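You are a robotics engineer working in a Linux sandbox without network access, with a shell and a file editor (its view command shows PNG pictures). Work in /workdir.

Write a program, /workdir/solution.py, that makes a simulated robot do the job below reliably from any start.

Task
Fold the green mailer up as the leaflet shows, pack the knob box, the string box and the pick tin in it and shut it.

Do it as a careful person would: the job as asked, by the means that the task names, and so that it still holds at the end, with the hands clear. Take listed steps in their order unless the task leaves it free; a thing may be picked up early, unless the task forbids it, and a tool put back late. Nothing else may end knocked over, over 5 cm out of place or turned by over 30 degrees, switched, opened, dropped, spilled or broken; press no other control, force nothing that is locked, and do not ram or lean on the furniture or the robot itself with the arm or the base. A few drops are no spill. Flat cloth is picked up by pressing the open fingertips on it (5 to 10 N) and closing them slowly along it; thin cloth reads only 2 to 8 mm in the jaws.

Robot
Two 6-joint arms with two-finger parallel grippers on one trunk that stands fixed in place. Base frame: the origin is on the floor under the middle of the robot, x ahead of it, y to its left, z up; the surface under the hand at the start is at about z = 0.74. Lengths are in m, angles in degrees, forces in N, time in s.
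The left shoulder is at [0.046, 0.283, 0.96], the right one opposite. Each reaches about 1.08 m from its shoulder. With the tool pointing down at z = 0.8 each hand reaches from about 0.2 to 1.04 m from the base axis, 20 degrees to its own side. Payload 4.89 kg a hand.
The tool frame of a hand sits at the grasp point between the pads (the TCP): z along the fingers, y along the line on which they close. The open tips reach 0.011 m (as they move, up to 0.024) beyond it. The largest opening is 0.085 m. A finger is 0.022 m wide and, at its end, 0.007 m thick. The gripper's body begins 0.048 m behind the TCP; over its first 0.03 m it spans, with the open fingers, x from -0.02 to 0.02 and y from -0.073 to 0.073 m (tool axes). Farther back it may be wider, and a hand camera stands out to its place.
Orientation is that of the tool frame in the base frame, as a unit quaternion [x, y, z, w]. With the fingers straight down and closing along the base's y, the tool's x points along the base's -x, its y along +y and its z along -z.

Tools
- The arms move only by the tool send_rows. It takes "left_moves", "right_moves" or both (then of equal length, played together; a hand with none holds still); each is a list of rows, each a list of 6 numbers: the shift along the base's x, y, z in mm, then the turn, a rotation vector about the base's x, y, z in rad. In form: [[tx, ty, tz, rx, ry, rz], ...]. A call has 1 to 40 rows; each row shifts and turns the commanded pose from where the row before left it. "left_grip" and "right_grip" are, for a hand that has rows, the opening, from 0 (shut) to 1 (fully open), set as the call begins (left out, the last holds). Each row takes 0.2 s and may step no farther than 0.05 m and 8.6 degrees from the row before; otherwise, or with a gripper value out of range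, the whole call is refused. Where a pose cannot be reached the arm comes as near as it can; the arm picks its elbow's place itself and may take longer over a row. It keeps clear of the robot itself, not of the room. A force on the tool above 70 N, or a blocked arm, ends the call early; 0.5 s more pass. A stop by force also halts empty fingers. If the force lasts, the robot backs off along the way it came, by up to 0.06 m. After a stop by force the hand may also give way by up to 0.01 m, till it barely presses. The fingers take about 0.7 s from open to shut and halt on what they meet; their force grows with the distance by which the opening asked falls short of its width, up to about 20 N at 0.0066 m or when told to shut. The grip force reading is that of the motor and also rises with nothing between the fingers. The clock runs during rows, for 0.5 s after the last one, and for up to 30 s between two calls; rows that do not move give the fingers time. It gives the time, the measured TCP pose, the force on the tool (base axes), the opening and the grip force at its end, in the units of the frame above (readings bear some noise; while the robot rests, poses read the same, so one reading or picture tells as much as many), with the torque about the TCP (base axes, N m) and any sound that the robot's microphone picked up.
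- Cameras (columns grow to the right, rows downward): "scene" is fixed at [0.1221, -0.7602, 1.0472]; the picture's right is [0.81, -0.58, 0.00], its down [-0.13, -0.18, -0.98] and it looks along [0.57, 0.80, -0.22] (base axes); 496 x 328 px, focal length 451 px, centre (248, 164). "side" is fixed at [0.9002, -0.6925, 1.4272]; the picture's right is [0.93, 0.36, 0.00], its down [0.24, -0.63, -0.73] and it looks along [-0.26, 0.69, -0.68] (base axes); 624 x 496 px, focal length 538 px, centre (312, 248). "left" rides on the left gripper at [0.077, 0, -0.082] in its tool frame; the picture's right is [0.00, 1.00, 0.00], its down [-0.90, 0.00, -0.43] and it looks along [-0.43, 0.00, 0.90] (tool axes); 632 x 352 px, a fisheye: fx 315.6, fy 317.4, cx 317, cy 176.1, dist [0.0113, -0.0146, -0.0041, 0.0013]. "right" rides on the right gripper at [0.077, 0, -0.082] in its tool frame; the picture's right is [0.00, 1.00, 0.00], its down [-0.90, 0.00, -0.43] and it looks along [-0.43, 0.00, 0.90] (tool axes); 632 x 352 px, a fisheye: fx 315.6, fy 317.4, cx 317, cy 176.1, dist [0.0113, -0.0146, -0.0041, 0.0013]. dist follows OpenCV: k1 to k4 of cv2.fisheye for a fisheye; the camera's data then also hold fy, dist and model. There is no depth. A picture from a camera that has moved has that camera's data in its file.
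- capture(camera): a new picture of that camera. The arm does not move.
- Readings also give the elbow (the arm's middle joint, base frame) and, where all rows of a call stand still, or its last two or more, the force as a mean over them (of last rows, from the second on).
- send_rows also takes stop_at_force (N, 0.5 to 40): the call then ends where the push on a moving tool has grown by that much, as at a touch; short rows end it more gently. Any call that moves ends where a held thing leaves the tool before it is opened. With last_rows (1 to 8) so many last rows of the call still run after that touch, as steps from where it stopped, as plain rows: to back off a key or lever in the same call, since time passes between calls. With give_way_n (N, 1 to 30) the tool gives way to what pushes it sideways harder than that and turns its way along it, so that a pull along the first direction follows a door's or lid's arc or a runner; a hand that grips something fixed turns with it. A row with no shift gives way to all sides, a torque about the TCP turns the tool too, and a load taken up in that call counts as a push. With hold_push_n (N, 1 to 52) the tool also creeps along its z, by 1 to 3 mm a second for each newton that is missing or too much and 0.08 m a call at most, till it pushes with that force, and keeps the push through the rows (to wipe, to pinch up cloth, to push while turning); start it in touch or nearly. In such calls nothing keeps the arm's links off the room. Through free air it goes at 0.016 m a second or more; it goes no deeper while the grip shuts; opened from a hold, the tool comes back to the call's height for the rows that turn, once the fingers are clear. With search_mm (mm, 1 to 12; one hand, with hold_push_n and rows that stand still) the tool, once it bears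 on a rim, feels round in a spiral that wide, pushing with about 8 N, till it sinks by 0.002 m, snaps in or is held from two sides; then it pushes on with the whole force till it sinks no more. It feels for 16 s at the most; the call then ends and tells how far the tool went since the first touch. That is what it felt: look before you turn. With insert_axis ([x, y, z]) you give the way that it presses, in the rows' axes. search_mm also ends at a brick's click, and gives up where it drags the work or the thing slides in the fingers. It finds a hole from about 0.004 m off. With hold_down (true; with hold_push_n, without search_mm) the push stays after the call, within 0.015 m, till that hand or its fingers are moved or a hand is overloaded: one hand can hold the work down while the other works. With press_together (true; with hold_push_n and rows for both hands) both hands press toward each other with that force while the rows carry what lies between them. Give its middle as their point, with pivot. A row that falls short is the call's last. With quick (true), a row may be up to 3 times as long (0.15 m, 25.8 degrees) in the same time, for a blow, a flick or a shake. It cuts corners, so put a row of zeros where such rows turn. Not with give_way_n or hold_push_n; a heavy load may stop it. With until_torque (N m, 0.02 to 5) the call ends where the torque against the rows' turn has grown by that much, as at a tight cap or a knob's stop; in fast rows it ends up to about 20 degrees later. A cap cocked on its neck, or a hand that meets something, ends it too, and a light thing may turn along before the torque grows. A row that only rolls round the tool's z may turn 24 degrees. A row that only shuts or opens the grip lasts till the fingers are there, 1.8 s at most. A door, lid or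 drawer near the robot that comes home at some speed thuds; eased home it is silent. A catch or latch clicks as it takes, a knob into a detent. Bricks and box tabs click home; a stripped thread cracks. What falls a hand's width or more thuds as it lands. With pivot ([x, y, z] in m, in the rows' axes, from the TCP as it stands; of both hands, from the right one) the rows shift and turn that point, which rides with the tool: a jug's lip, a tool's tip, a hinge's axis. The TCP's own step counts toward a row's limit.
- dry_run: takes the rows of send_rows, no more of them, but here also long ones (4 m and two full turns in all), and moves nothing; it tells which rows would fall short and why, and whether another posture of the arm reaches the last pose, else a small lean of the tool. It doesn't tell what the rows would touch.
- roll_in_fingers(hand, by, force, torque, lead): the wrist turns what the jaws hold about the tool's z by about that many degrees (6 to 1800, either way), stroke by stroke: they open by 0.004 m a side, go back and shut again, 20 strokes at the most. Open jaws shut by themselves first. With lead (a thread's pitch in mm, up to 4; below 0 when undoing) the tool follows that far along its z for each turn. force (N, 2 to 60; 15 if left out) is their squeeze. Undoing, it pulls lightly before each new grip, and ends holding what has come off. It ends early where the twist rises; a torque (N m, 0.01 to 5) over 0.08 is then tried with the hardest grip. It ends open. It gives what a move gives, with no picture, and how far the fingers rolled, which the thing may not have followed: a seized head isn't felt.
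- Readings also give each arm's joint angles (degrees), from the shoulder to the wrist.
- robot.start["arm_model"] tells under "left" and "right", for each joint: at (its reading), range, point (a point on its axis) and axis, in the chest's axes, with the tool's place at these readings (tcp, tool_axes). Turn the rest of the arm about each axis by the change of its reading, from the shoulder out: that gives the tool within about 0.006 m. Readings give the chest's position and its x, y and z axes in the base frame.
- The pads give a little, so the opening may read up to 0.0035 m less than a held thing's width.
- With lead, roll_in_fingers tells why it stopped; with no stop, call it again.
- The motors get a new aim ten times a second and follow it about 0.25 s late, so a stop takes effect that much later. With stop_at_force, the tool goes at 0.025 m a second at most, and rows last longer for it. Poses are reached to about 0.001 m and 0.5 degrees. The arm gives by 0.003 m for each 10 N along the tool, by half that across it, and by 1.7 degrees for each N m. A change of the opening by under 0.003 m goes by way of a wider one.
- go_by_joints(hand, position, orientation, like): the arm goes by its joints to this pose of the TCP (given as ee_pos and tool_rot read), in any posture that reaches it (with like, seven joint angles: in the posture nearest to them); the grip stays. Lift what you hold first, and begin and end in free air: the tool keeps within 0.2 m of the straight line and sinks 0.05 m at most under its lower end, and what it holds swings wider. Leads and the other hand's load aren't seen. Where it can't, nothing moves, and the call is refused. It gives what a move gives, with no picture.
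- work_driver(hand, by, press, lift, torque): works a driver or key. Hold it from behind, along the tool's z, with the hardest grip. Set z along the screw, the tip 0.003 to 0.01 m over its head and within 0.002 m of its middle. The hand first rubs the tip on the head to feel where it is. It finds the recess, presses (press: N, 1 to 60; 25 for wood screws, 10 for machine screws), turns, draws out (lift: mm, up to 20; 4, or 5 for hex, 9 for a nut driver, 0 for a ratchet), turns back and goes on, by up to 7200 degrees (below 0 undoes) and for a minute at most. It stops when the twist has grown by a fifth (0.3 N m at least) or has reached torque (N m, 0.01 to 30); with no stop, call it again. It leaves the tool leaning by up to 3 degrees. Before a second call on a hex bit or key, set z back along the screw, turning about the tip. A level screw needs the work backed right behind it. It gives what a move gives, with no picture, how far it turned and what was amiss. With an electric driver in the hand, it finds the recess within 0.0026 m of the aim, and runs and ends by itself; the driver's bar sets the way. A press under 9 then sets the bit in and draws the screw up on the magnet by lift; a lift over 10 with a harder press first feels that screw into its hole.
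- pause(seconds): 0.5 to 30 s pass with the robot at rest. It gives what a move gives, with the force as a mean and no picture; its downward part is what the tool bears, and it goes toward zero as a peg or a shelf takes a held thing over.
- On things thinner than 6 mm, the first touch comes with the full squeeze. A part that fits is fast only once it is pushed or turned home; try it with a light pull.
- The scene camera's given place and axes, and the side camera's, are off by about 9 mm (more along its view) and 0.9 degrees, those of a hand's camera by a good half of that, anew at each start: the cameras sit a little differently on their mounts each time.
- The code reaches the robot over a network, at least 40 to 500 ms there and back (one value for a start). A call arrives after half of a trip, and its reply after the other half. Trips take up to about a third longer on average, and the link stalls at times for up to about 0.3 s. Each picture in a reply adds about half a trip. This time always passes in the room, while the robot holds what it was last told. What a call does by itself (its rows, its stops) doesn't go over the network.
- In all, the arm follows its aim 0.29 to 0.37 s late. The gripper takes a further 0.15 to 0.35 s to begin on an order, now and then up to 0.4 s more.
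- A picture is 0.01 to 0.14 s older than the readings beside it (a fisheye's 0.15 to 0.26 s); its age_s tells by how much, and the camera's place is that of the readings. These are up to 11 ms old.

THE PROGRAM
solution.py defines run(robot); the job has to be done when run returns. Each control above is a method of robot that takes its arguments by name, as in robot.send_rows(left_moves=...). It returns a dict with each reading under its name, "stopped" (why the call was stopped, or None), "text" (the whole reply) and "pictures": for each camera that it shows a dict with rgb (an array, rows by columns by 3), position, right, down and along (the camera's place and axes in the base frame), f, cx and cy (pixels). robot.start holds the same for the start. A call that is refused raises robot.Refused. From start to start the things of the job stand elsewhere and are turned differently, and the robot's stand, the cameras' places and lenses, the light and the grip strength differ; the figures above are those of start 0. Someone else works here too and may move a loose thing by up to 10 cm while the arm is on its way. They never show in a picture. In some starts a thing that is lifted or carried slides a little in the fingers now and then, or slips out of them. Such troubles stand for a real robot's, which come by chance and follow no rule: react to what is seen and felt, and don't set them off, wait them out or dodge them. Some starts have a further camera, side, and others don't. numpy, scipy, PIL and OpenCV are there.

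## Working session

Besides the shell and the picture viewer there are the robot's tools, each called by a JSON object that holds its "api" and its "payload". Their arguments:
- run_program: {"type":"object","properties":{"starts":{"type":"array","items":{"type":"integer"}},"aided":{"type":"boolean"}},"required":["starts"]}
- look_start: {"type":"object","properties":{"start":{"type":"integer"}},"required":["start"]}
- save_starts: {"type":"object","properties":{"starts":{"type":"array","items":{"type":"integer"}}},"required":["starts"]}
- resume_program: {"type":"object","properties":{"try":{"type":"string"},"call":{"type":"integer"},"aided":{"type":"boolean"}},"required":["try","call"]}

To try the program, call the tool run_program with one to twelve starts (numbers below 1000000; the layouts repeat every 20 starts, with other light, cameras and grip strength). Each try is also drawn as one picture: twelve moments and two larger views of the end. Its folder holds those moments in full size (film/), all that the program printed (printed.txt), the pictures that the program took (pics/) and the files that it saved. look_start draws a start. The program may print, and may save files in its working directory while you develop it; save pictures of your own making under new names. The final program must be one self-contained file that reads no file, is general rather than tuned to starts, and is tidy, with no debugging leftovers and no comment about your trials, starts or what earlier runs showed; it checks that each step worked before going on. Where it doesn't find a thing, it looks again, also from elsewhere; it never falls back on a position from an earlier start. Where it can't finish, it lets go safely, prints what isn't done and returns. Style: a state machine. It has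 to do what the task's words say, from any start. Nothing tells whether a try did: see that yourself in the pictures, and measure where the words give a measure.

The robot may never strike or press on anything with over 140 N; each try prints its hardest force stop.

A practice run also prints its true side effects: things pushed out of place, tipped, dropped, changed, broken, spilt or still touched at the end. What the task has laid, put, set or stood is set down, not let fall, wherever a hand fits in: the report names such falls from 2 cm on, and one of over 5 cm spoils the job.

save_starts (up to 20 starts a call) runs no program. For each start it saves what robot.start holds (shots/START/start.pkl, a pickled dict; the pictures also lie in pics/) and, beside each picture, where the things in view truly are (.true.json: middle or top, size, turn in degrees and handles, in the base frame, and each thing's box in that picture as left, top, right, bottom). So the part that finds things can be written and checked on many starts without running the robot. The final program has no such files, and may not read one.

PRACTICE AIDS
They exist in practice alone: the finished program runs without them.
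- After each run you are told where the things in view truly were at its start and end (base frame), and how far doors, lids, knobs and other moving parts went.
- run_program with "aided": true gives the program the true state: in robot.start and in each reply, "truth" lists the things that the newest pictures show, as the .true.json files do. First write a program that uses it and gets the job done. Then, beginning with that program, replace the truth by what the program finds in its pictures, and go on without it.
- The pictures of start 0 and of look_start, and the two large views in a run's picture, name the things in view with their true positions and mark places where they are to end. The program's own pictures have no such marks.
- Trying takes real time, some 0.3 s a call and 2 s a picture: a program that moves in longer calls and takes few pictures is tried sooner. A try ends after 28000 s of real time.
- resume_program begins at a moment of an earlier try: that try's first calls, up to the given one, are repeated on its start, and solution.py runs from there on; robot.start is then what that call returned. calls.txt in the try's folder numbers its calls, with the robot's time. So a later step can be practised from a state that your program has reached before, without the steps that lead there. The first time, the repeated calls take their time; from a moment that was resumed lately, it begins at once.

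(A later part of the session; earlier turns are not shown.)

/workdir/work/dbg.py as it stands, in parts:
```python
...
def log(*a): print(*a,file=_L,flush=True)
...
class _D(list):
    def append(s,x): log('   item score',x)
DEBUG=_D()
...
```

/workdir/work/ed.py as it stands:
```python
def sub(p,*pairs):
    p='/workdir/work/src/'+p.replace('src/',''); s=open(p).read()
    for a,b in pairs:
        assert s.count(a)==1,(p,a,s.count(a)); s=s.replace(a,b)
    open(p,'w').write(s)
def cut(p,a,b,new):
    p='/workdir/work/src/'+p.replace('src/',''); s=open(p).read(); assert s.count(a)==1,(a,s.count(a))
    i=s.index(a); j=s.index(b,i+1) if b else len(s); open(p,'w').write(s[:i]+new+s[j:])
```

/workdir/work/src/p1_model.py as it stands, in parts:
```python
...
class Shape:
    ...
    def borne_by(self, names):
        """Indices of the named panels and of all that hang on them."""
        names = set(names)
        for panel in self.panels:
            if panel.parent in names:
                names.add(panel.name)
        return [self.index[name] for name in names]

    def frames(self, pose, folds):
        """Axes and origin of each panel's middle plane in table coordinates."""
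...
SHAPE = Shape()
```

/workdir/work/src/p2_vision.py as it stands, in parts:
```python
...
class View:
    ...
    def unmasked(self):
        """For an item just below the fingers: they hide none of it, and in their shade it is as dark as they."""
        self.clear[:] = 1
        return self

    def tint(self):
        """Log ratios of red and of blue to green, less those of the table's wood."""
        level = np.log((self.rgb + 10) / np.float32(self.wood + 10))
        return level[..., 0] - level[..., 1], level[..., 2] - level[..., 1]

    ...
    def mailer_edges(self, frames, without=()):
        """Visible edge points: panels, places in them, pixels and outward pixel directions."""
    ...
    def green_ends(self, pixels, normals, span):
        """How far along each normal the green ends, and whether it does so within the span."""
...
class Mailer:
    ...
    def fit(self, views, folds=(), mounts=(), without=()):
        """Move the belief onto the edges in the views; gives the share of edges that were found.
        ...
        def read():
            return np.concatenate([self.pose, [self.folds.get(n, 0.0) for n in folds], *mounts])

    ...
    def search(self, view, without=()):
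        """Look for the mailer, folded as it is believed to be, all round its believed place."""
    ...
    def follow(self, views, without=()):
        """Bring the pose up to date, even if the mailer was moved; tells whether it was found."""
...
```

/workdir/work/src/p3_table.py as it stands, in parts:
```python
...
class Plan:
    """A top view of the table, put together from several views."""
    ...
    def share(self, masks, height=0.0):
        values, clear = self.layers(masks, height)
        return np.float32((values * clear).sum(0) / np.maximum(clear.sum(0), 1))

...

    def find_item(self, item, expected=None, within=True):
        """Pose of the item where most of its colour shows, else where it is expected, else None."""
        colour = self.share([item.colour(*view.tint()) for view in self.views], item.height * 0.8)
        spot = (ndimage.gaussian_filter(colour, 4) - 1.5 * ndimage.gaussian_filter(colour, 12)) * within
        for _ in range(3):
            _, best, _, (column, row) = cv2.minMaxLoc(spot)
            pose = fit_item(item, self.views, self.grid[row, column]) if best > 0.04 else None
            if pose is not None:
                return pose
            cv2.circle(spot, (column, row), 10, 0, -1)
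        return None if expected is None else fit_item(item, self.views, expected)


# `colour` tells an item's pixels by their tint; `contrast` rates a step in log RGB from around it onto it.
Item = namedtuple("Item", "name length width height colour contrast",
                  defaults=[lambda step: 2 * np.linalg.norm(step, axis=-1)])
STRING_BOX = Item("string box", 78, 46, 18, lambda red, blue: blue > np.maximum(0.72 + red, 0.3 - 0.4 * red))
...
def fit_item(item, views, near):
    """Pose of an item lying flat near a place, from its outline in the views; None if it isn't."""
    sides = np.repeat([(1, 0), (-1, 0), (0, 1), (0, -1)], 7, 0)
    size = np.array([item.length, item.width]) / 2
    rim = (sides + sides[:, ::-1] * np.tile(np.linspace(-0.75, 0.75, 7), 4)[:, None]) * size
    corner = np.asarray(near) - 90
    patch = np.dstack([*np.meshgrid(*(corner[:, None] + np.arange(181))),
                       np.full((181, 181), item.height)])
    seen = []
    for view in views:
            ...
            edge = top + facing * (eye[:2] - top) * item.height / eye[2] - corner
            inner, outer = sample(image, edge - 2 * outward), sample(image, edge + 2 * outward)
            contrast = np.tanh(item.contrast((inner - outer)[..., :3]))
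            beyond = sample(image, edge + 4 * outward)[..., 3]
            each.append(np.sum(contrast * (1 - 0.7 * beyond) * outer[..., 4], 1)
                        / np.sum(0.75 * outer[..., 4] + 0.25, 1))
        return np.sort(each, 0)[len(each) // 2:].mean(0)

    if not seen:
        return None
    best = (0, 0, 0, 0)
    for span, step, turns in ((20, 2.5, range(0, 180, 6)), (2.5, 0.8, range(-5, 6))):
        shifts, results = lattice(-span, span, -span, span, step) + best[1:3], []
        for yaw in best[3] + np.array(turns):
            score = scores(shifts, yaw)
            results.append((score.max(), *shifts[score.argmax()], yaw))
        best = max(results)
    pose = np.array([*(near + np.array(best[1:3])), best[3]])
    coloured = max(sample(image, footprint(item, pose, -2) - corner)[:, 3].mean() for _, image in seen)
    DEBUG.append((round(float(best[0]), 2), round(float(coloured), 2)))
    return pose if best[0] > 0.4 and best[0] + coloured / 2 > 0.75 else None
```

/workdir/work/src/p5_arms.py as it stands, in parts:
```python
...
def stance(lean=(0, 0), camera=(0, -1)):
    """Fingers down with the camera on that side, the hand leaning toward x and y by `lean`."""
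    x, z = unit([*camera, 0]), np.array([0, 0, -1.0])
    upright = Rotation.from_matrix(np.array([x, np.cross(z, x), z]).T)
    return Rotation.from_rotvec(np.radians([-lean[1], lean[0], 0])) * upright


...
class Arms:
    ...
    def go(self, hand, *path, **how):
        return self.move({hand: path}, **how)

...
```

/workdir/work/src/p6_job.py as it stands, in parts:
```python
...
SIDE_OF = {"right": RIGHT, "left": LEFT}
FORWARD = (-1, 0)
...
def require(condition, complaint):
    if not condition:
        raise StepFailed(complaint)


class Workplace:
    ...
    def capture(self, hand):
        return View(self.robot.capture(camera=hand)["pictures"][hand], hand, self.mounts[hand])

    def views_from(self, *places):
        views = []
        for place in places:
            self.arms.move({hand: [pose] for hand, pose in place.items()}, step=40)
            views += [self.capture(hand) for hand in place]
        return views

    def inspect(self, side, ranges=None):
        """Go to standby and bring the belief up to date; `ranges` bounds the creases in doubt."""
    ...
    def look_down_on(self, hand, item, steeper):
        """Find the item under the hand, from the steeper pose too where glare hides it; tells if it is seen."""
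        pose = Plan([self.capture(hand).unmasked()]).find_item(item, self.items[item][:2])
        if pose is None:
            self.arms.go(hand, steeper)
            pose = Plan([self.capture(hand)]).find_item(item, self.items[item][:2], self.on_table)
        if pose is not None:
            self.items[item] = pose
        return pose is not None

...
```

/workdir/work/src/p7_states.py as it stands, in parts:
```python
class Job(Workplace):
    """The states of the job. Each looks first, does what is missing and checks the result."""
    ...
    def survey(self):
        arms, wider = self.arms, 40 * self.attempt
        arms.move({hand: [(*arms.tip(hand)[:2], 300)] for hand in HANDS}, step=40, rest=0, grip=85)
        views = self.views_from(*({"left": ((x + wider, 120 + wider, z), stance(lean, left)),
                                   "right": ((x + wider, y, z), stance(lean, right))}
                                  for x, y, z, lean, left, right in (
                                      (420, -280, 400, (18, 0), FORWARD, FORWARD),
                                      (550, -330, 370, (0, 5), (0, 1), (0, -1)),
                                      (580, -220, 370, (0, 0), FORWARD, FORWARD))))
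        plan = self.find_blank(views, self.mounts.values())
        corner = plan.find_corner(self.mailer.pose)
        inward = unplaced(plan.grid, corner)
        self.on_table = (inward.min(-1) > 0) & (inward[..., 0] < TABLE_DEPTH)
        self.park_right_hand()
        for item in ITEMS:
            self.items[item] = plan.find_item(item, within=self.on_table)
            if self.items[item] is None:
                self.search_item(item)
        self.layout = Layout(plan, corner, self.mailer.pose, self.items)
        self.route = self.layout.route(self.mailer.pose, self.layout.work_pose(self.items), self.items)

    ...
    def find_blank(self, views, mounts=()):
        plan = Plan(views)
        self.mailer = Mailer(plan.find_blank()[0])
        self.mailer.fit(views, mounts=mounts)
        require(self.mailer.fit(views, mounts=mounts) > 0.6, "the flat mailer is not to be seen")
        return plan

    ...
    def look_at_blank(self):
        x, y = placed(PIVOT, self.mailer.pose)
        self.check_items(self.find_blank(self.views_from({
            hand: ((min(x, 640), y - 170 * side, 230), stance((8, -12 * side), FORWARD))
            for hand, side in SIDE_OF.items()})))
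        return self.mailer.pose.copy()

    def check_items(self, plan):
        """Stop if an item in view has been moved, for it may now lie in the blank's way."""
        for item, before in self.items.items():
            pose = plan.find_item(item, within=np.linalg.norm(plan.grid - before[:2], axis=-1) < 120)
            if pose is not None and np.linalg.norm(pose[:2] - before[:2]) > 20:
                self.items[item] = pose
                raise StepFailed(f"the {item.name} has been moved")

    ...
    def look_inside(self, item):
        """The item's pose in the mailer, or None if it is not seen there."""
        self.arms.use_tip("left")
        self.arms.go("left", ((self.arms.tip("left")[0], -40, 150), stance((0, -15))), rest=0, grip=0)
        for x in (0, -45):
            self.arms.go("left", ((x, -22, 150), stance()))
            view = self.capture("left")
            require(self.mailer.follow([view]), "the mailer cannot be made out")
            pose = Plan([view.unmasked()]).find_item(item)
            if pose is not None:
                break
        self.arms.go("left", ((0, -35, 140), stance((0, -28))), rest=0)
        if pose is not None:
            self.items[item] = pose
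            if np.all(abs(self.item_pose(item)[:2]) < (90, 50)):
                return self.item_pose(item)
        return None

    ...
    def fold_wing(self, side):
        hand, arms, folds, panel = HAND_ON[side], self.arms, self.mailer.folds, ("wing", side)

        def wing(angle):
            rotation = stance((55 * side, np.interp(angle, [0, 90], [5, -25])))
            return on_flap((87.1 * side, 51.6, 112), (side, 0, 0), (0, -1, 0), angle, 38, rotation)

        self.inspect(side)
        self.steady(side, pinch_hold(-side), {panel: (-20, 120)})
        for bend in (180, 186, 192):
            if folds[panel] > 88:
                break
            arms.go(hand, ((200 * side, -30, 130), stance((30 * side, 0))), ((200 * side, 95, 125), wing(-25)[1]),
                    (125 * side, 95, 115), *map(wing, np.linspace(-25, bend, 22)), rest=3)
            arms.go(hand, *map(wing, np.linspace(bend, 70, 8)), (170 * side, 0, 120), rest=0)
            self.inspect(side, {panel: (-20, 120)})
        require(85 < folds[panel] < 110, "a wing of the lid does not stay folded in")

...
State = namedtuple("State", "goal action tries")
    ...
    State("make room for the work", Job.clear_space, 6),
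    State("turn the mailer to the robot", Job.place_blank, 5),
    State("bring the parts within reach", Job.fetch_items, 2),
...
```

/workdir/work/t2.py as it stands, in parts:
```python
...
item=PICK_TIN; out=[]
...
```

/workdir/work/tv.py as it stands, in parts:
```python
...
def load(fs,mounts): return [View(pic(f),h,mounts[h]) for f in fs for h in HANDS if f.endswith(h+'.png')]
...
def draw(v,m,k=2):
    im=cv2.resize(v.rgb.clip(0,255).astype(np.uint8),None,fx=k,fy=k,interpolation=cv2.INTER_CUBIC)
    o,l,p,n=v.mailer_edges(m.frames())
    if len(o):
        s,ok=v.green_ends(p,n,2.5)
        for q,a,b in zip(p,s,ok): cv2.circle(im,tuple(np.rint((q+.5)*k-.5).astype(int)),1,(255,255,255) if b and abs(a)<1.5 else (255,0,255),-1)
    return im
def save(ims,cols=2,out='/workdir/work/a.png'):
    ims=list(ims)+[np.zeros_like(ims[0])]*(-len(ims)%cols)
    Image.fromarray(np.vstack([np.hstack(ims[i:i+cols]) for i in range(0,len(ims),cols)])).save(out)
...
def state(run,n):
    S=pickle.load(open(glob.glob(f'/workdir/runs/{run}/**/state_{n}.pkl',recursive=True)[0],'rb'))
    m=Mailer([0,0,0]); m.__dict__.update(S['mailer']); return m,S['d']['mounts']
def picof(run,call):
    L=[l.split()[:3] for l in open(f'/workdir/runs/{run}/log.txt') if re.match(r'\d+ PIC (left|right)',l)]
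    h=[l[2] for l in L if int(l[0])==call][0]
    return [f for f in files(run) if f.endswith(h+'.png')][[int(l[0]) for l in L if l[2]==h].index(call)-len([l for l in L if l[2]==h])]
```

```bash
cd /workdir/runs; grep -v "slide_blank" 049_start619/log.txt | cut -c1-150 | sed -n 8,60p | grep -v views_from; echo; awk '/^==.*pack the string/{on=1} on' 049_start512/log.txt | cut -c1-170 | head -24;  awk '/^==.*right wing/{on=1} on' 049_start512/log.txt | grep -v "press\|release" | cut -c1-190 | head -32
```

```text
7 PIC right
9 PIC left
10 PIC right
11 survey1151/park_right_hand  R[ 479.9 -432.   300.6] F[-0.2 -0.1 -0.6] w85.0
   item score (0.85, 0.95)
   item score (0.87, 0.99)
   item score (0.77, 0.96)
== 11 17s make room for the work 0
== 11 17s turn the mailer to the robot 0
13 PIC right
14 PIC left
   item score (0.9, 0.96)
   item score (0.63, 0.81)
   item score (0.55, 0.48)
!! FAIL the knob box has been moved
15 back_off1004 L[600.6  15.  228. ] F[ 0.4 -0.  -0. ] w85.3 
16 back_off1004  R[ 599.6 -325.7  229.6] F[ 0.   0.2 -0.3] w85.0
== 16 27s turn the mailer to the robot 1
18 PIC right
19 PIC left
   item score (0.87, 0.95)
   item score (0.65, 0.85)
   item score (0.66, 0.27)
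!! FAIL the knob box has been moved
20 back_off1004 L[601.3  17.2 232.1] F[ 0.2 -0.1  0.2] w85.3 
21 back_off1004  R[ 601.7 -322.1  230.5] F[-0.3 -0.2 -0.1] w85.0
== 21 34s turn the mailer to the robot 2
23 PIC right
24 PIC left
   item score (0.87, 0.95)
   item score (0.65, 0.87)
   item score (0.55, 0.48)
!! FAIL the knob box has been moved
25 back_off1004 L[601.5  17.1 230.1] F[-0.2 -0.2  0.3] w85.3 
26 back_off1004  R[ 601.6 -322.1  229.5] F[-0.5  0.1  0. ] w85.0
== 26 40s turn the mailer to the robot 3
28 PIC right
29 PIC left
   item score (0.87, 0.97)
   item score (0.63, 0.84)
   item score (0.54, 0.47)
32 PIC left
33 PIC right
41 PIC right green mailer[ 595. -110.  742. -176.    0.]
42 PIC left
   item score (0.89, 0.95)
   item score (0.87, 0.95)

== 350 717s pack the string box 0
351 pack1543/watch_from_aside/inspect/release/press  R[31.4 -7.2  6. ] F[-1.2  3.2 16.9] w0.0
352 pack1543/watch_from_aside/inspect/release/press  R[31.3 -7.5  6.2] F[-1.1 -0.6  9.8] w0.0
353 pack1543/watch_from_aside/inspect/release  R[159.6 -35.4  93.5] F[0.5 0.  0. ] w0.0
354 pack1543/watch_from_aside/inspect/settle  R[192.  -28.9 124. ] F[ 0.1 -0.1 -0.2] w0.0
355 PIC right lT=85.8 lO=89.5
  SEE 355 r [0.81, 0.85, 0.84] [ 0.6 -2.5 -0.2] F=87 rFE=84(89) lFE=84(89) B=88 rI=92(84) rT=88(95)
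356 pack1543/watch_from_aside  R[270.1 -59.8 141.1] F[ 0.7 -0.4  0.1] w0.0
357 pack1546/pick L[-226.4 -180.7   50.9] F[ 0.2  0.2 -0.1] w62.0 
358 PIC left
   item score (0.65, 0.49)
359 pack1546/pick L[ 134.5 -273.2   48. ] F[-0.1  0.1 -0.3] w62.0 
360 PIC left
   item score (0.5, 0.27)
   item score (0.54, 0.47)
361 pack1546/pick L[-300.2  -71.7   98.8] F[-0.7  0.   0. ] w62.0 
362 pack1546/pick L[  42.2 -317.    92. ] F[-0.1 -0.4  0. ] w62.0 
!! FAIL the left hand did not get where it was sent
363 back_off1004 L[  42. -317.   92.] F[-0.1  0.1 -0.1] w72.0 
364 back_off1006 L[-229.6 -317.8  102. ] F[-0.3  0.  -0.2] w72.0 
365 back_off1008/stand_by/settle L[-192.7  -29.9  121.6] F[0.1 0.5 0.2] w0.0 
366 back_off1004  R[270.5 -59.4 141.4] F[ 0.2 -0.1 -0.1] w10.0
367 back_off1006  R[230.6 -58.4 140.2] F[-0.1  0.3 -0.2] w10.0
368 back_off1008/stand_by/settle  R[188.7 -29.4 124.9] F[-0.8  0.5 -0.3] w0.3
== 483 966s fold in the right wing 0
484 fold_wing1600/inspect/settle  R[190.5 -29.8 126.1] F[-0.5  0.4 -0. ] w0.3
485 PIC right
  SEE 485 r [0.82, 0.82, 0.82] [ 0.3 -2.6 -0.2] F=87 rFE=84(89) lFE=84(89) B=87 rI=92(84) rT=88(95)
486 fold_wing1601/steady/hold L[-94.4 -28.   53.4] F[ 0.2  0.4 -0.4] w33.8 
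487 fold_wing1601/steady/hold/settle L[-96.1 -25.   40.1] F[0.  0.2 0.3] w33.8 
488 fold_wing1601/steady/hold/set_grip L[-95.9 -25.5  40.2] F[ 0.2 -0.3  0.6] w9.8 
492 PIC right string box[ 46.    2.6 752.  -93.2   0. ] pick tin[-48.6   7.9 751.  -91.2   0. ]
  SEE 492 r [0.84, 0.85, 0.85] [ 0.6 -2.4 -0.2] lFE=84(90) rT=88(95) rW=1(0)
493 fold_wing1605 (lF[-0.8  0.  18.1]) R[ 48.7  38.8 113.3] F[ 0.8 -0.9 -0.3] w0.3
494 fold_wing1607 (lF[-2.  -0.7 17.8]) R[170.   -0.7 120.3] F[-0.1 -0.1  0.1] w0.3
495 fold_wing1608/inspect/settle (lF[-0.5  0.1 18.4]) R[190.2 -30.8 125.1] F[-0.  -0.1 -0.3] w0.3
496 PIC right knob box[ -5.5   4.9 754.  -91.2   0. ] B=86.7 rW=89.6 rT=93.7
  SEE 496 r [0.75, 0.8, 0.79] [ 0.9 -1.7 -0.5] lFE=84(90) rT=88(94) rW=56(90)
497 fold_wing1605 (lF[-0.6 -0.1 18.2]) R[ 48.1  42.5 113. ] F[ 0.1 -0.6 -0.3] w0.3
498 fold_wing1607 (lF[-1.1  0.4 17.3]) R[167.2  -0.1 121.6] F[0.2 0.  0.1] w0.3
499 fold_wing1608/inspect/settle (lF[-0.7  0.4 18.5]) R[191.5 -29.9 124. ] F[ 0.3  0.1 -0. ] w0.3
500 PIC right B=84.7 rW=94.0
  SEE 500 r [0.73, 0.8, 0.81] [ 0.4 -2.   0.4] lFE=84(90) rT=88(94) rW=56(94)
501 fold_wing1605 (lF[-0.7  0.2 18.1]) R[ 50.4  46.8 111. ] F[ 0.5 -0.8 -0.2] w0.3
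502 fold_wing1607 (lF[-1.7 -0.4 19.2]) R[171.8  -1.1 119.5] F[0.1 0.  0.6] w0.3
503 fold_wing1608/inspect/settle (lF[-0.6  0.6 18.1]) R[189.3 -29.9 124. ] F[ 0.4 -0.1  0.1] w0.3
504 PIC right rW=97.9
  SEE 504 r [0.8, 0.81, 0.82] [ 0.2 -1.9  0.3] lFE=84(90) rT=88(94) rW=57(98)
!! FAIL a wing of the lid does not stay folded in
505 back_off1004 (lF[-0.9  0.5 18.4]) R[188.7 -29.7 124.3] F[-0.1 -0.3  0.2] w10.2
506 back_off1006 (lF[-0.8  0.4 18.2]) R[231.8 -36.7 123.5] F[ 0.9 -0.4 -0.2] w10.2
507 back_off1008/stand_by/settle (lF[-0.8  0.3 18.1]) R[189.7 -27.6 124.4] F[-0.5  0.2  0.1] w0.0
== 507 1024s fold in the right wing 1
508 PIC right
  SEE 508 r [0.75, 0.77, 0.77] [ 0.5 -2.1  0.4] lFE=84(90) rT=88(94) rW=58(98)
509 PIC right
```

```bash
cd /workdir/runs; for s in 202 611 614 617; do echo "--- $s"; grep -B5 -A1 "passed its limit" 049_start$s/log.txt | grep -v "^!!\|SEE" | cut -c1-210 | head -6; done; grep -n "" ../solution.py | sed -n '/def fold_front/,/def bend_tuck/p' | head -20 | cut -c1-110
```

```text
--- 202
279 fold_side1462/inspect/settle (lF[-4.4 -0.7 34.6]) R[191.6 -29.1 125.8] F[-0.5 -0.4  0.6] w0.0
280 PIC right rI=21.0
281 fold_side1464 (lF[-4.6 -1.6 35.9]) R[250.7  -7.5  40.9] F[-0.2  0.2  0.3] w0.0
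282 fold_side1466 (lF[-4.3 -1.4 34.6]) R[179.1  -7.2  85.1] F[ 0.3 -0.6  0.3] w0.0
283 fold_side1470 (lF[ 0.5 -3.1  6.9]) R[200.   -6.9  37.6] F[-0.1 -0.2  0.2] w0.0 stopped in row 10 (right hand): the force on the tool passed its limit at 85 N (the readings are from after the stop); the comm
284 fold_side1470/renew_holds L[-34.   -8.6   6. ] F[ 0.9  2.9 34.5] w0.3 
--- 611
67 fold_front1310/lift_edge/hop (lF[-0.3  5.6 37. ]) R[  28.4 -126.7   10.2] F[-0.3  0.3 -0.3] w0.0
68 fold_front1310/lift_edge/settle (lF[-0.1  5.9 36.8]) R[  28.1 -127.7   -0.1] F[0.1 0.  0.5] w0.0
69 fold_front1310/lift_edge/press (lF[-0.2  5.3 36.7]) R[  28.  -127.7   -0.1] F[0.5 1.1 2.3] w0.0
70 fold_front1310/lift_edge/press (lF[-0.3  5.7 36.4]) R[  27.1 -125.2   -0. ] F[ 0.2 -1.2  3. ] w0.0
71 fold_front1310/lift_edge/press (lF[-0.2  5.9 36.9]) R[  27.8 -123.    -0.2] F[ 0.2 -2.7  7.2] w0.0 stopped in row 4 (right hand): the force on the tool passed its limit at 70 N (the readings are from after t
72 fold_front1310/lift_edge/press/renew_holds L[-0.4 33.4  3.4] F[-1.1  4.6 39.2] w0.1 
--- 614
44 fold_front1310/lift_edge/hop (lF[ 1.2  6.5 36.5]) R[  26.7 -128.9    8.4] F[-0.2  0.5 -0.5] w0.1
45 fold_front1310/lift_edge/settle (lF[ 1.4  6.7 36.5]) R[  28.4 -126.4    1.2] F[-0.1  0.2 -0.2] w0.1
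46 fold_front1310/lift_edge/press (lF[ 1.3  6.5 36.4]) R[  29.2 -127.2    0.6] F[-0.1  0.1 -0.1] w0.1
47 fold_front1310/lift_edge/press (lF[ 1.5  6.3 36.6]) R[  28.3 -126.2   -0.3] F[0.  0.1 0.4] w0.1
48 fold_front1310/lift_edge/press (lF[ 1.2  6.6 36.4]) R[  28.8 -126.6   -0.2] F[-0.9  0.9  2.1] w0.1
49 fold_front1310/lift_edge/press (lF[ 0.6  6.4 36.4]) R[  28.7 -124.2   -0.2] F[ 0.2 -2.1  5.7] w0.1 stopped in row 4 (right hand): the force on the tool passed its limit at 70 N (the readings are from after t
--- 617
52 PIC left
53 PIC right
54 place_blank1205/slide_blank/press L[366.8  21.5   3.3] F[-1.   0.9  9.8] w0.1 R[ 561.3 -250.5    3.1] F[-1.2  0.5 10. ] w0.0
55 place_blank1205/slide_blank/press L[366.8  21.5   3.1] F[-1.7  1.7 15.1] w0.1 R[ 561.3 -250.1    3.1] F[-2.5  0.6 17.2] w0.0
56 place_blank1205/slide_blank L[491.7  41.4   3.3] F[-5.9  2.3 15.9] w0.1 R[ 433.6 -288.7    3.5] F[ 8.1 -1.5 17.5] w0.0
57 place_blank1205/slide_blank L[584.4  -3.5   3.9] F[0.9 0.5 1.7] w0.1 R[ 356.1 -250.4    3.3] F[-0.7 -0.5  2. ] w0.0 stopped in row 31 (right hand): the force on the tool passed its limit at 70 N (the reading
1306:    def fold_front(self):
1307:        arms, folds, rotation = self.arms, self.mailer.folds, stance((15, 0))
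1308:        self.steady(RIGHT, floor_hold(0, 32, (-25, 5), 8), {"front": (0, 104)})
1309:        if folds["front"] < 14:
1310:            self.lift_edge(RIGHT, "front", (28, -112.2), 60.5, 18, 50)
1311:            self.inspect(RIGHT, {"front": (0, 50)})
1312:            require(folds["front"] >= 14, "the front wall did not come off the table")
1313:        self.hold(LEFT, floor_hold(0, 32, (-25, 5), 3))
1314:
1315:        def wall(angles, radius):
1316:            return [on_flap((60, -51.6, 1.5), (0, -1, 0), UP, a, radius, rotation) for a in angles]
1317:
1318:        under = min(20, self.mailer.point("front", 0, -112)[2] - 4)
1319:        arms.go("right", ((150, -138, 70), rotation), (60, -138, 50), (60, -135, under))
1320:        arms.go("right", (60, -115, under), (60, -100, 32), (60, -85, 42),
1321:                *wall(np.linspace(80, 137, 9), 50), step=8, rest=3)
1322:        self.crease("right", -1, 158)
1323:        arms.go("right", *wall(np.linspace(140, 75, 8), 46), (60, -110, 60), (170, -100, 90), rest=0)
1324:        folds.update({"front": 90, ("front ear", RIGHT): -38, ("front ear", LEFT): -38})
1325:        self.inspect(RIGHT, {"front": (10, 104)})
```

```bash
cd /workdir/work; cat > t4.py <<'E'
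from tv import *
ims=[]
M,mo=state('049_start512',350); v=load([picof('049_start512',358)],mo)[0]; ims.append(v.rgb.clip(0,255).astype(np.uint8))
M,mo=state('049_start619',11)
for v in load([picof('049_start619',c) for c in (14,13)],mo): ims.append(v.rgb.clip(0,255).astype(np.uint8))
M,mo=state('049_start512',507); v=load([picof('049_start512',508)],mo)[0]; ims.append(v.rgb.clip(0,255).astype(np.uint8)); ims.append(draw(v,M,1))
M.folds[('wing',1)]=98; ims.append(draw(v,M,1)); print(M.folds)
save(ims)
E
python t4.py; grep "B=" /workdir/runs/049_start512/log.txt | grep PIC | sed 's/\(PIC [a-z]*\).* B=/\1 B=/' | cut -c1-40 | tr '\n' ';'
```

```text
{'front': np.float64(87.46458785238113), ('front ear', 1): np.float64(84.3575878728569), ('front ear', -1): np.float64(83.56813983210385), 'tuck': np.float64(42.19273680934727), 'back': np.float64(83.70090843140905), 'lid': np.float64(-0.7479880335920781), ('back ear', 1): np.float64(91.00003463420096), ('back ear', -1): np.float64(89.06547565582), ('inner', 1): 92, ('top', 1): 88, ('outer', 1): np.float64(91.03604815126332), ('inner', -1): 92, ('top', -1): 88, ('outer', -1): np.float64(89.9231941904133), ('wing', 1): 98}
167 PIC right B=32.3;194 PIC right B=92.8;228 PIC left B=82.5;249 PIC right B=87.3;254 PIC right B=89.0;496 PIC right B=86.7 rW=89.6 rT=93.7;500 PIC right B=84.7 rW=94.0;
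```

View /workdir/work/a.png

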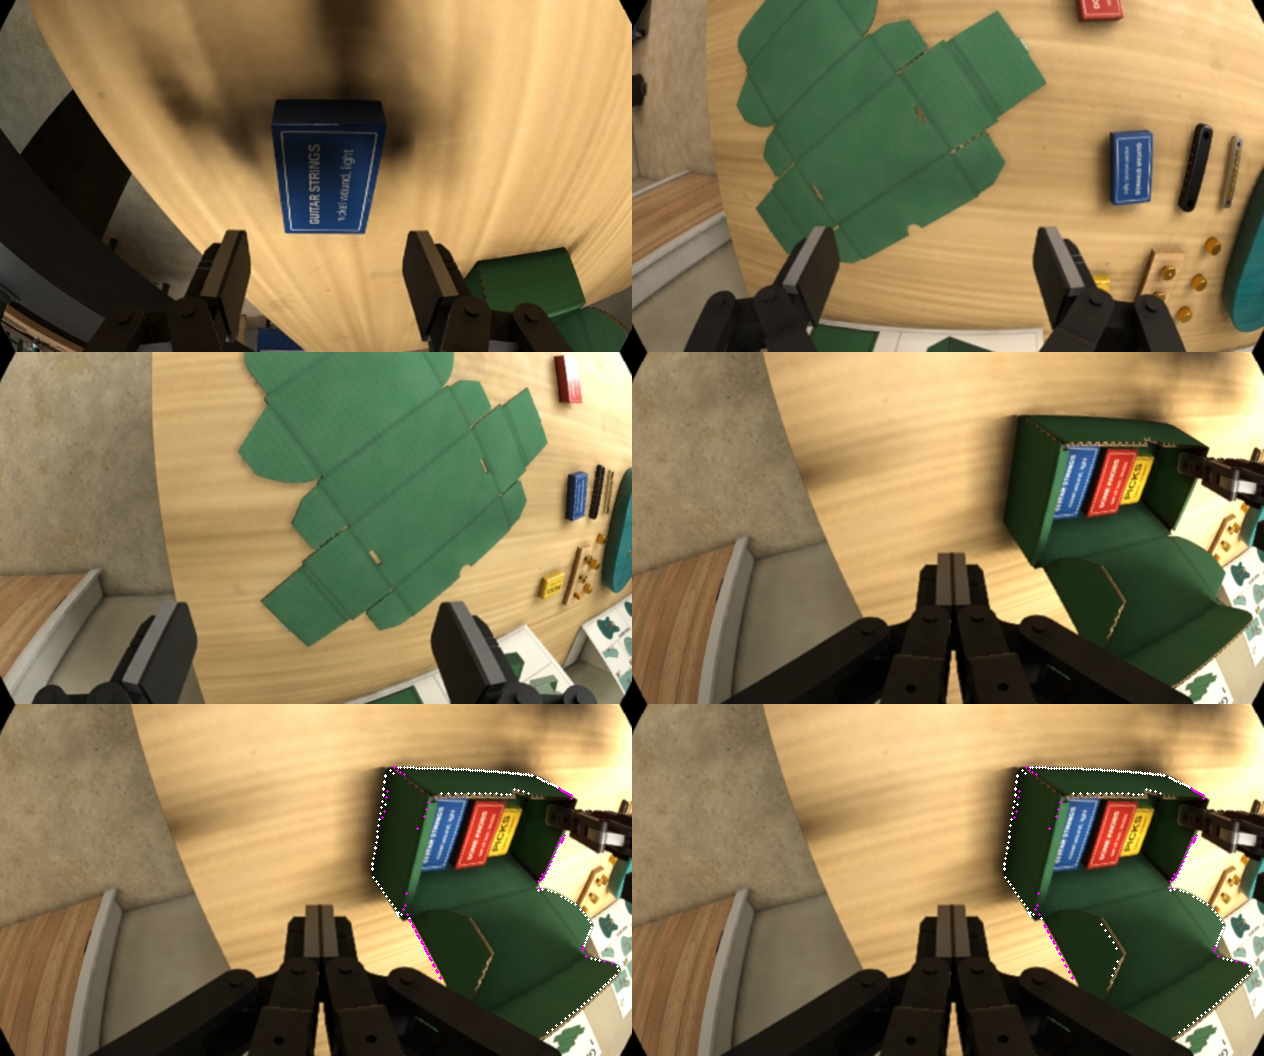

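```bash
cd /workdir/work; cat src/p1_model.py | sed -n '/def edges/,$p'; cat > t5.py <<'E'
from tv import *
from multiprocessing import Pool
jobs=[]
for d in sorted(glob.glob('/workdir/runs/04[13489]_*')):
    run=d.split('/')[-1]; L=open(d+'/log.txt').read().split('\n'); side=0
    for i,l in enumerate(L):
        if l.startswith('=='): side=1 if 'right wing' in l else -1 if 'left wing' in l else 0; n=l.split()[1]
        m=side and re.search(r'SEE (\d+).* %sW=(-?\d+)\((-?\d+)\)'%'lr'[side>0],l)
        if m and int(m[3])>50: jobs.append((run,n,int(m[1]),side,int(m[2]),int(m[3])))
def f(j):
    run,n,c,side,est,tr=j; M,mo=state(run,n); V=load([picof(run,c)],mo); name=('wing',side); borne=SHAPE.borne_by([name])
    M.folds[name]=0; M.follow(V,borne); M.fit(V,['front','back','lid','tuck'],without=borne); R=[]
    for a in range(-20,121,2):
        M.folds[name]=a; o,_,p,nn=V[0].mailer_edges(M.frames()); s,ok=V[0].green_ends(p,nn,3); me=ok*np.exp(-(s/3)**2)-.3
        R.append((me.sum(),me[np.isin(o,borne)].sum(),a))
    t=max(r for r in R if r[2]>74); e=max(r for r in R if r[2]<=74)
    return f"{run[-3:]}{'lr'[side>0]} {tr}/{t[2]} own{t[1]:.0f} vs{e[2]}:{t[0]-e[0]:+.0f}"
cv2.setNumThreads(1)
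with Pool(8) as p: print(' | '.join(p.map(f,jobs)))
E
python t5.py
```

```text
    def edges(self, frames, eye):
        """Edge points at which green should end as seen from the eye.

        Gives their panels, their places in those panels' frames, and the directions away
        from the green and along the edge.
        """
        axes, origins = frames[0][self.owner], frames[1][self.owner]
        middle = origins + np.einsum("nij,nj->ni", axes[:, :, :2], self.points)
        outward = np.einsum("nij,nj->ni", axes[:, :, :2], self.normals)
        sight = unit(eye - middle)
        face = axes[:, :, 2] * np.sign(np.sum(axes[:, :, 2] * sight, 1))[:, None]
        aside = unit(np.cross(np.cross(face, outward), sight))
        aside *= np.sign(np.sum(aside * outward, 1))[:, None]
        point = middle + CARD / 2 * np.where(self.cut[:, None], face, aside)
        distance = np.linalg.norm(eye - point, axis=1)
        inside = self.hits(frames, eye, point - 2 * aside)
        inside[self.owner, np.arange(len(point))] = np.inf
        outside = self.hits(frames, eye, point + 5 * aside).min(0)
        in_view = np.minimum(inside.min(0), outside) > 1 - 4 / distance
        cut_shows = self.cut & (CARD * np.sum(outward * sight, 1) / distance > 0.006)
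        keep = in_view & (np.isinf(outside) | cut_shows)
        local = np.einsum("nij,ni->nj", axes, point - origins)
        return self.owner[keep], local[keep], aside[keep], np.cross(face, outward)[keep]


SHAPE = Shape()
101r 87/86 own15 vs54:+6 | 101r 94/92 own10 vs56:+2 | 101l 89/88 own16 vs58:+5 | 103r 90/92 own5 vs54:+3 | 103r 93/94 own3 vs56:-5 | 103l 88/86 own14 vs56:+5 | 103l 93/92 own11 vs56:+2 | 104r 89/88 own13 vs56:+3 | 104r 95/94 own11 vs58:-0 | 104l 89/90 own12 vs56:+3 | 109r 88/88 own8 vs58:-5 | 109r 92/92 own5 vs58:-8 | 109l 88/88 own11 vs54:+3 | 109l 93/94 own9 vs54:+2 | 110r 88/86 own15 vs54:+8 | 110r 93/92 own10 vs56:+1 | 110l 87/88 own11 vs54:+4 | 110l 92/92 own11 vs56:+2 | 111r 89/90 own7 vs54:-1 | 111r 95/96 own2 vs56:-9 | 111l 89/88 own12 vs54:+4 | 111l 95/94 own10 vs54:+2 | 100r 87/88 own11 vs56:+2 | 100r 92/92 own9 vs56:-0 | 100l 92/92 own18 vs54:+8 | 102r 89/90 own11 vs56:+1 | 102r 94/92 own11 vs56:+2 | 102l 87/88 own13 vs54:+5 | 102l 92/92 own9 vs56:+1 | 105r 87/86 own13 vs56:+3 | 105r 93/92 own11 vs56:+1 | 105l 86/86 own12 vs56:+6 | 105l 92/92 own11 vs56:+3 | 107r 85/84 own12 vs58:-0 | 107r 91/90 own11 vs58:-3 | 107r 95/92 own16 vs56:+7 | 107l 88/86 own15 vs56:+4 | 107l 92/92 own11 vs56:+1 | 108r 90/90 own12 vs56:+3 | 108r 94/94 own10 vs58:-0 | 108l 93/92 own17 vs52:+7 | 112r 90/90 own10 vs56:+1 | 112r 96/96 own9 vs56:+1 | 112l 90/88 own17 vs54:+5 | 113r 90/92 own4 vs54:-0 | 113r 95/92 own7 vs54:+0 | 113r 96/92 own7 vs54:+1 | 113l 92/92 own17 vs52:+8 | 114r 91/94 own7 vs54:-1 | 114r 95/96 own5 vs56:-7 | 114l 92/90 own16 vs56:+7 | 117r 88/88 own9 vs56:-1 | 117r 93/92 own11 vs56:+2 | 117l 89/90 own13 vs58:+3 | 117l 94/94 own11 vs58:+0 | 118r 87/86 own11 vs56:+2 | 118r 92/90 own12 vs56:+4 | 118l 87/88 own14 vs56:+5 | 118l 92/92 own11 vs58:+3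 | 119r 89/90 own5 vs56:+1 | 119r 94/92 own6 vs56:+2 | 119l 89/88 own17 vs54:+5 | 119l 94/92 own12 vs56:+1 | 201r 87/86 own12 vs56:+3 | 201r 92/90 own11 vs56:+1 | 201l 86/86 own13 vs54:+6 | 201l 92/92 own10 vs56:+3 | 203r 92/94 own7 vs56:-5 | 203r 97/98 own6 vs58:-7 | 203l 92/92 own14 vs54:+7 | 209r 90/90 own3 vs54:-6 | 209r 96/96 own2 vs54:-7 | 209l 86/84 own11 vs54:+3 | 209l 92/90 own11 vs54:+3 | 211r 93/94 own7 vs54:+1 | 211l 90/88 own18 vs54:+8 | 216r 91/92 own7 vs56:+5 | 216l 89/88 own16 vs56:+9 | 216l 94/94 own14 vs56:+5 | 217r 91/92 own11 vs56:-1 | 217r 96/98 own7 vs56:+1 | 217l 92/92 own14 vs54:+3 | 205r 86/84 own13 vs56:+5 | 205r 92/92 own7 vs56:-4 | 205l 87/86 own15 vs58:+7 | 205l 93/92 own12 vs58:+4 | 500r 88/88 own10 vs54:+2 | 500r 93/94 own7 vs56:-2 | 500l 91/90 own16 vs54:+6 | 504r 87/86 own8 vs58:-6 | 504r 92/90 own6 vs58:-8 | 504r 96/94 own6 vs58:-7 | 504l 86/86 own11 vs56:+2 | 504l 92/92 own9 vs56:+0 | 506r 90/90 own13 vs54:+6 | 506r 96/94 own12 vs54:+5 | 506l 92/92 own15 vs54:+7 | 507r 90/90 own12 vs56:+1 | 507r 94/94 own10 vs58:+1 | 507l 87/86 own12 vs54:+5 | 507l 93/92 own11 vs54:+2 | 508r 88/86 own14 vs56:+5 | 508r 93/94 own6 vs58:-5 | 508r 96/94 own13 vs56:+6 | 508l 87/88 own11 vs56:+1 | 508l 92/92 own10 vs56:-0 | 510r 91/92 own10 vs56:-2 | 510r 95/94 own12 vs54:+5 | 510l 89/90 own11 vs56:+4 | 510l 94/94 own8 vs56:+2 | 513r 92/92 own12 vs54:+3 | 513l 92/92 own14 vs52:+6 | 515r 88/88 own11 vs58:+2 | 515r 90/88 own13 vs56:+6 | 515r 95/94 own10 vs56:+2 | 515l 91/90 own14 vs52:+5 | 518r 89/90 own10 vs56:+0 | 518r 93/92 own10 vs56:+2 | 518l 90/90 own18 vs56:+7 | 202r 88/88 own4 vs56:-8 | 202r 92/90 own5 vs56:-7 | 202r 96/94 own7 vs56:-4 | 202l 88/88 own13 vs54:+2 | 202l 94/94 own9 vs56:-0 | 512r 90/92 own6 vs56:-2 | 512r 94/96 own5 vs56:-3 | 512r 98/100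 own4 vs56:-3 | 512r 98/100 own4 vs56:-5 | 512r 98/100 own4 vs56:-4 | 512r 98/100 own5 vs56:-4 | 512r 98/100 own3 vs56:-5 | 512r 100/102 own3 vs56:-5 | 601r 89/88 own11 vs56:-0 | 601r 93/92 own11 vs56:-1 | 601l 90/90 own16 vs54:+7 | 602r 90/88 own13 vs54:+4 | 602r 94/92 own10 vs56:-1 | 602l 87/90 own10 vs56:-1 | 602l 91/92 own9 vs56:+1 | 603r 87/86 own11 vs58:+1 | 603r 93/94 own6 vs60:-6 | 603l 86/86 own10 vs56:+1 | 603l 92/92 own9 vs56:-0 | 609r 90/90 own12 vs54:+1 | 609r 93/92 own9 vs56:+1 | 609l 88/88 own15 vs54:+7 | 609l 94/94 own11 vs56:+2 | 611r 89/90 own5 vs56:+2 | 611r 93/94 own3 vs56:+3 | 611l 90/90 own11 vs56:+5 | 611l 94/94 own11 vs56:+5 | 612r 88/90 own4 vs58:-7 | 612r 93/94 own3 vs58:-6 | 612l 88/88 own14 vs54:+6 | 612l 93/94 own10 vs54:+2 | 614r 92/94 own9 vs54:-1 | 614r 97/98 own9 vs56:-1 | 614l 91/90 own17 vs54:+7 | 616r 86/88 own5 vs56:+1 | 616r 92/92 own4 vs58:-2 | 616l 86/86 own12 vs56:+4 | 616l 92/92 own12 vs56:+2 | 617r 90/90 own10 vs56:-2 | 617r 95/96 own8 vs56:-5 | 617l 89/90 own14 vs54:+7 | 617l 94/94 own10 vs56:-1
```

```bash
cd /workdir/work; cat t2.py; cat > e1.py <<'E'
from ed import *
cut('p3_table.py','    def find_item(self','''

# `colour` tells''','''    def around(self, place, radius):
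        return np.linalg.norm(self.grid - place[:2], axis=-1) < radius

    def find_item(self, item, within, expected=None, least=0.75):
        """The item's best pose among the places where its colour shows or it is expected, or None."""
        colour = self.share([item.colour(*view.tint()) for view in self.views], item.height * 0.8)
        spot = (ndimage.gaussian_filter(colour, 4) - 1.5 * ndimage.gaussian_filter(colour, 12)) * within
        places = [] if expected is None else [expected[:2]]
        for _ in range(3):
            _, best, _, (column, row) = cv2.minMaxLoc(spot)
            if best > 0.04:
                places.append(self.grid[row, column])
            cv2.circle(spot, (column, row), 10, 0, -1)
        score, pose = max((fit_item(item, self.views, place) for place in places),
                          key=lambda fit: fit[0], default=(0, None))
        DEBUG.append(round(float(score), 2))
        return pose if score > least else None
''')
sub('p3_table.py',('''"""Pose of an item lying flat near a place, from its outline in the views; None if it isn't."""''','''"""How well outline and colour fit an item that lies flat near a place, and its pose there."""'''),
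('''    if not seen:
        return None
''','''    if not seen:
        return 0, None
'''),
('''    DEBUG.append((round(float(best[0]), 2), round(float(coloured), 2)))
    return pose if best[0] > 0.4 and best[0] + coloured / 2 > 0.75 else None''','''    return (best[0] > 0.4) * (best[0] + coloured / 2), pose'''))
sub('p6_job.py',('''        pose = Plan([self.capture(hand).unmasked()]).find_item(item, self.items[item][:2])
        if pose is None:
            self.arms.go(hand, steeper)
            pose = Plan([self.capture(hand)]).find_item(item, self.items[item][:2], self.on_table)
''','''        plan, expected = Plan([self.capture(hand).unmasked()]), self.items[item]
        pose = plan.find_item(item, plan.around(expected, 40), expected, least=0.9)
        if pose is None:
            self.arms.go(hand, steeper)
            pose = Plan([self.capture(hand)]).find_item(item, self.on_table & plan.around(expected, 120), expected)
'''),
('''"""Find the item under the hand, from the steeper pose too where glare hides it; tells if it is seen."""''','''"""Find the item under the hand; if it has moved or glare hides it, from the steeper pose too."""'''),
('find_item(item, within=self.on_table)','find_item(item, self.on_table)'))
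sub('p7_states.py',('find_item(item, within=self.on_table)','find_item(item, self.on_table)'),
('plan.find_item(item, within=np.linalg.norm(plan.grid - before[:2], axis=-1) < 120)','plan.find_item(item, plan.around(before, 120), before, least=1.15)'),
('''            pose = Plan([view.unmasked()]).find_item(item)
''','''            plan = Plan([view.unmasked()])
            pose = plan.find_item(item, plan.around(self.mailer.pose, 90))
'''),
('''            self.inspect(side, {panel: (-20, 120)})
        require(85''','''            self.inspect(side, {panel: (72, 120)})
        require(85'''),
('''State("turn the mailer to the robot", Job.place_blank, 5)''','''State("turn the mailer to the robot", Job.place_blank, 7)'''),
('''        self.check_items(self.find_blank(self.views_from({
            hand: ((min(x, 640), y - 170 * side, 230), stance((8, -12 * side), FORWARD))
            for hand, side in SIDE_OF.items()})))
''','''        plan = self.find_blank(self.views_from({
            hand: ((min(x, 640), y - 170 * side, 230), stance((8, -12 * side), FORWARD))
            for hand, side in SIDE_OF.items()}))
        if self.attempt < 2:
            self.check_items(plan)
'''))
E
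python e1.py && python mk.py --fails 5
cat > t4.py <<'E'
import glob,re,collections
C=collections.defaultdict(list)
for d in sorted(glob.glob('/workdir/runs/04[3489]_*')):
    for l in open(d+'/log.txt'):
        if l.startswith('=='): st=' '.join(l.split()[3:-1])
        if 'SEE' in l:
            for m in re.finditer(r'(\w+)=(-?\d+)\((-?\d+)\)',l):
                if abs(int(m[2])-int(m[3]))>11: C[st,m[1]].append(f'{d[-3:]}:{m[2]}({m[3]})')
for k,v in C.items(): print(k,len(v),v[:6])
E
python t4.py | cut -c1-190
```

```text
from tv import *
Z={h:np.zeros(6) for h in HANDS}
sets=pickle.load(open('sets.pkl','rb')); sets[1202]=files('044_start202')[6:12]; sets[2202]=files('044_start202')[12:18]
for k in range(5): sets[3202+1000*k]=files('047_start202')[6+k:7+k]
item=PICK_TIN; out=[]
for s,fs in sets.items():
    T=truth(s); V=load(fs,Z); P=Plan(V)
    colour = P.share([item.colour(*view.tint()) for view in V], item.height * 0.8)
    spot = ndimage.gaussian_filter(colour, 4) - 1.5 * ndimage.gaussian_filter(colour, 12); o=[]
    for _ in range(3):
        _, best, _, (c, r) = cv2.minMaxLoc(spot)
        if best>0.04:
            DEBUG.clear(); fit_item(item,V,P.grid[r,c]); tr=np.linalg.norm(P.grid[r,c]-T[item.name][:2])
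            if DEBUG: o.append(('*' if tr<27 else '~' if tr<60 else '')+f'{DEBUG[0][0]*100:.0f}/{DEBUG[0][1]*100:.0f}')
        cv2.circle(spot,(c,r),10,0,-1)
    out.append(f'{s}: '+' '.join(o))
print(' | '.join(out))
('shut the lid', 'rO') 2 ['102:102(90)', '102:103(90)']
('fold in the right wing', 'rW') 24 ['107:-13(0)', '113:54(90)', '114:55(91)', '117:55(88)', '203:54(92)', '209:53(90)']
('shut the lid', 'lW') 2 ['117:106(94)', '117:106(93)']
('fold in the left ears', 'lFE') 1 ['201:-1(88)']
('lock the right side wall', 'rI') 3 ['201:59(22)', '201:62(22)', '201:67(22)']
('lock the right side wall', 'rT') 3 ['201:34(58)', '201:25(58)', '201:21(58)']
('raise the back wall', 'B') 6 ['204:12(-0)', '204:12(-0)', '204:13(-0)', '206:18(6)', '206:18(6)', '206:21(7)']
('lock the right side wall', 'B') 2 ['215:76(88)', '215:72(88)']
('lock the left side wall', 'lI') 6 ['504:64(5)', '504:62(5)', '504:48(5)', '504:48(5)', '504:49(5)', '504:50(5)']
('lock the left side wall', 'lT') 6 ['504:37(57)', '504:26(57)', '504:22(57)', '504:22(57)', '504:21(57)', '504:20(57)']
('shut the lid', 'lO') 3 ['202:104(90)', '202:105(90)', '602:102(90)']
('pack the string box', 'lO') 1 ['602:106(90)']
('pack the pick tin', 'lO') 1 ['602:106(90)']
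('pack the knob box', 'lO') 1 ['602:105(90)']
('fold in the right wing', 'lO') 4 ['602:106(90)', '602:106(90)', '602:107(90)', '602:107(90)']
('fold in the left wing', 'lO') 1 ['602:105(90)']
```

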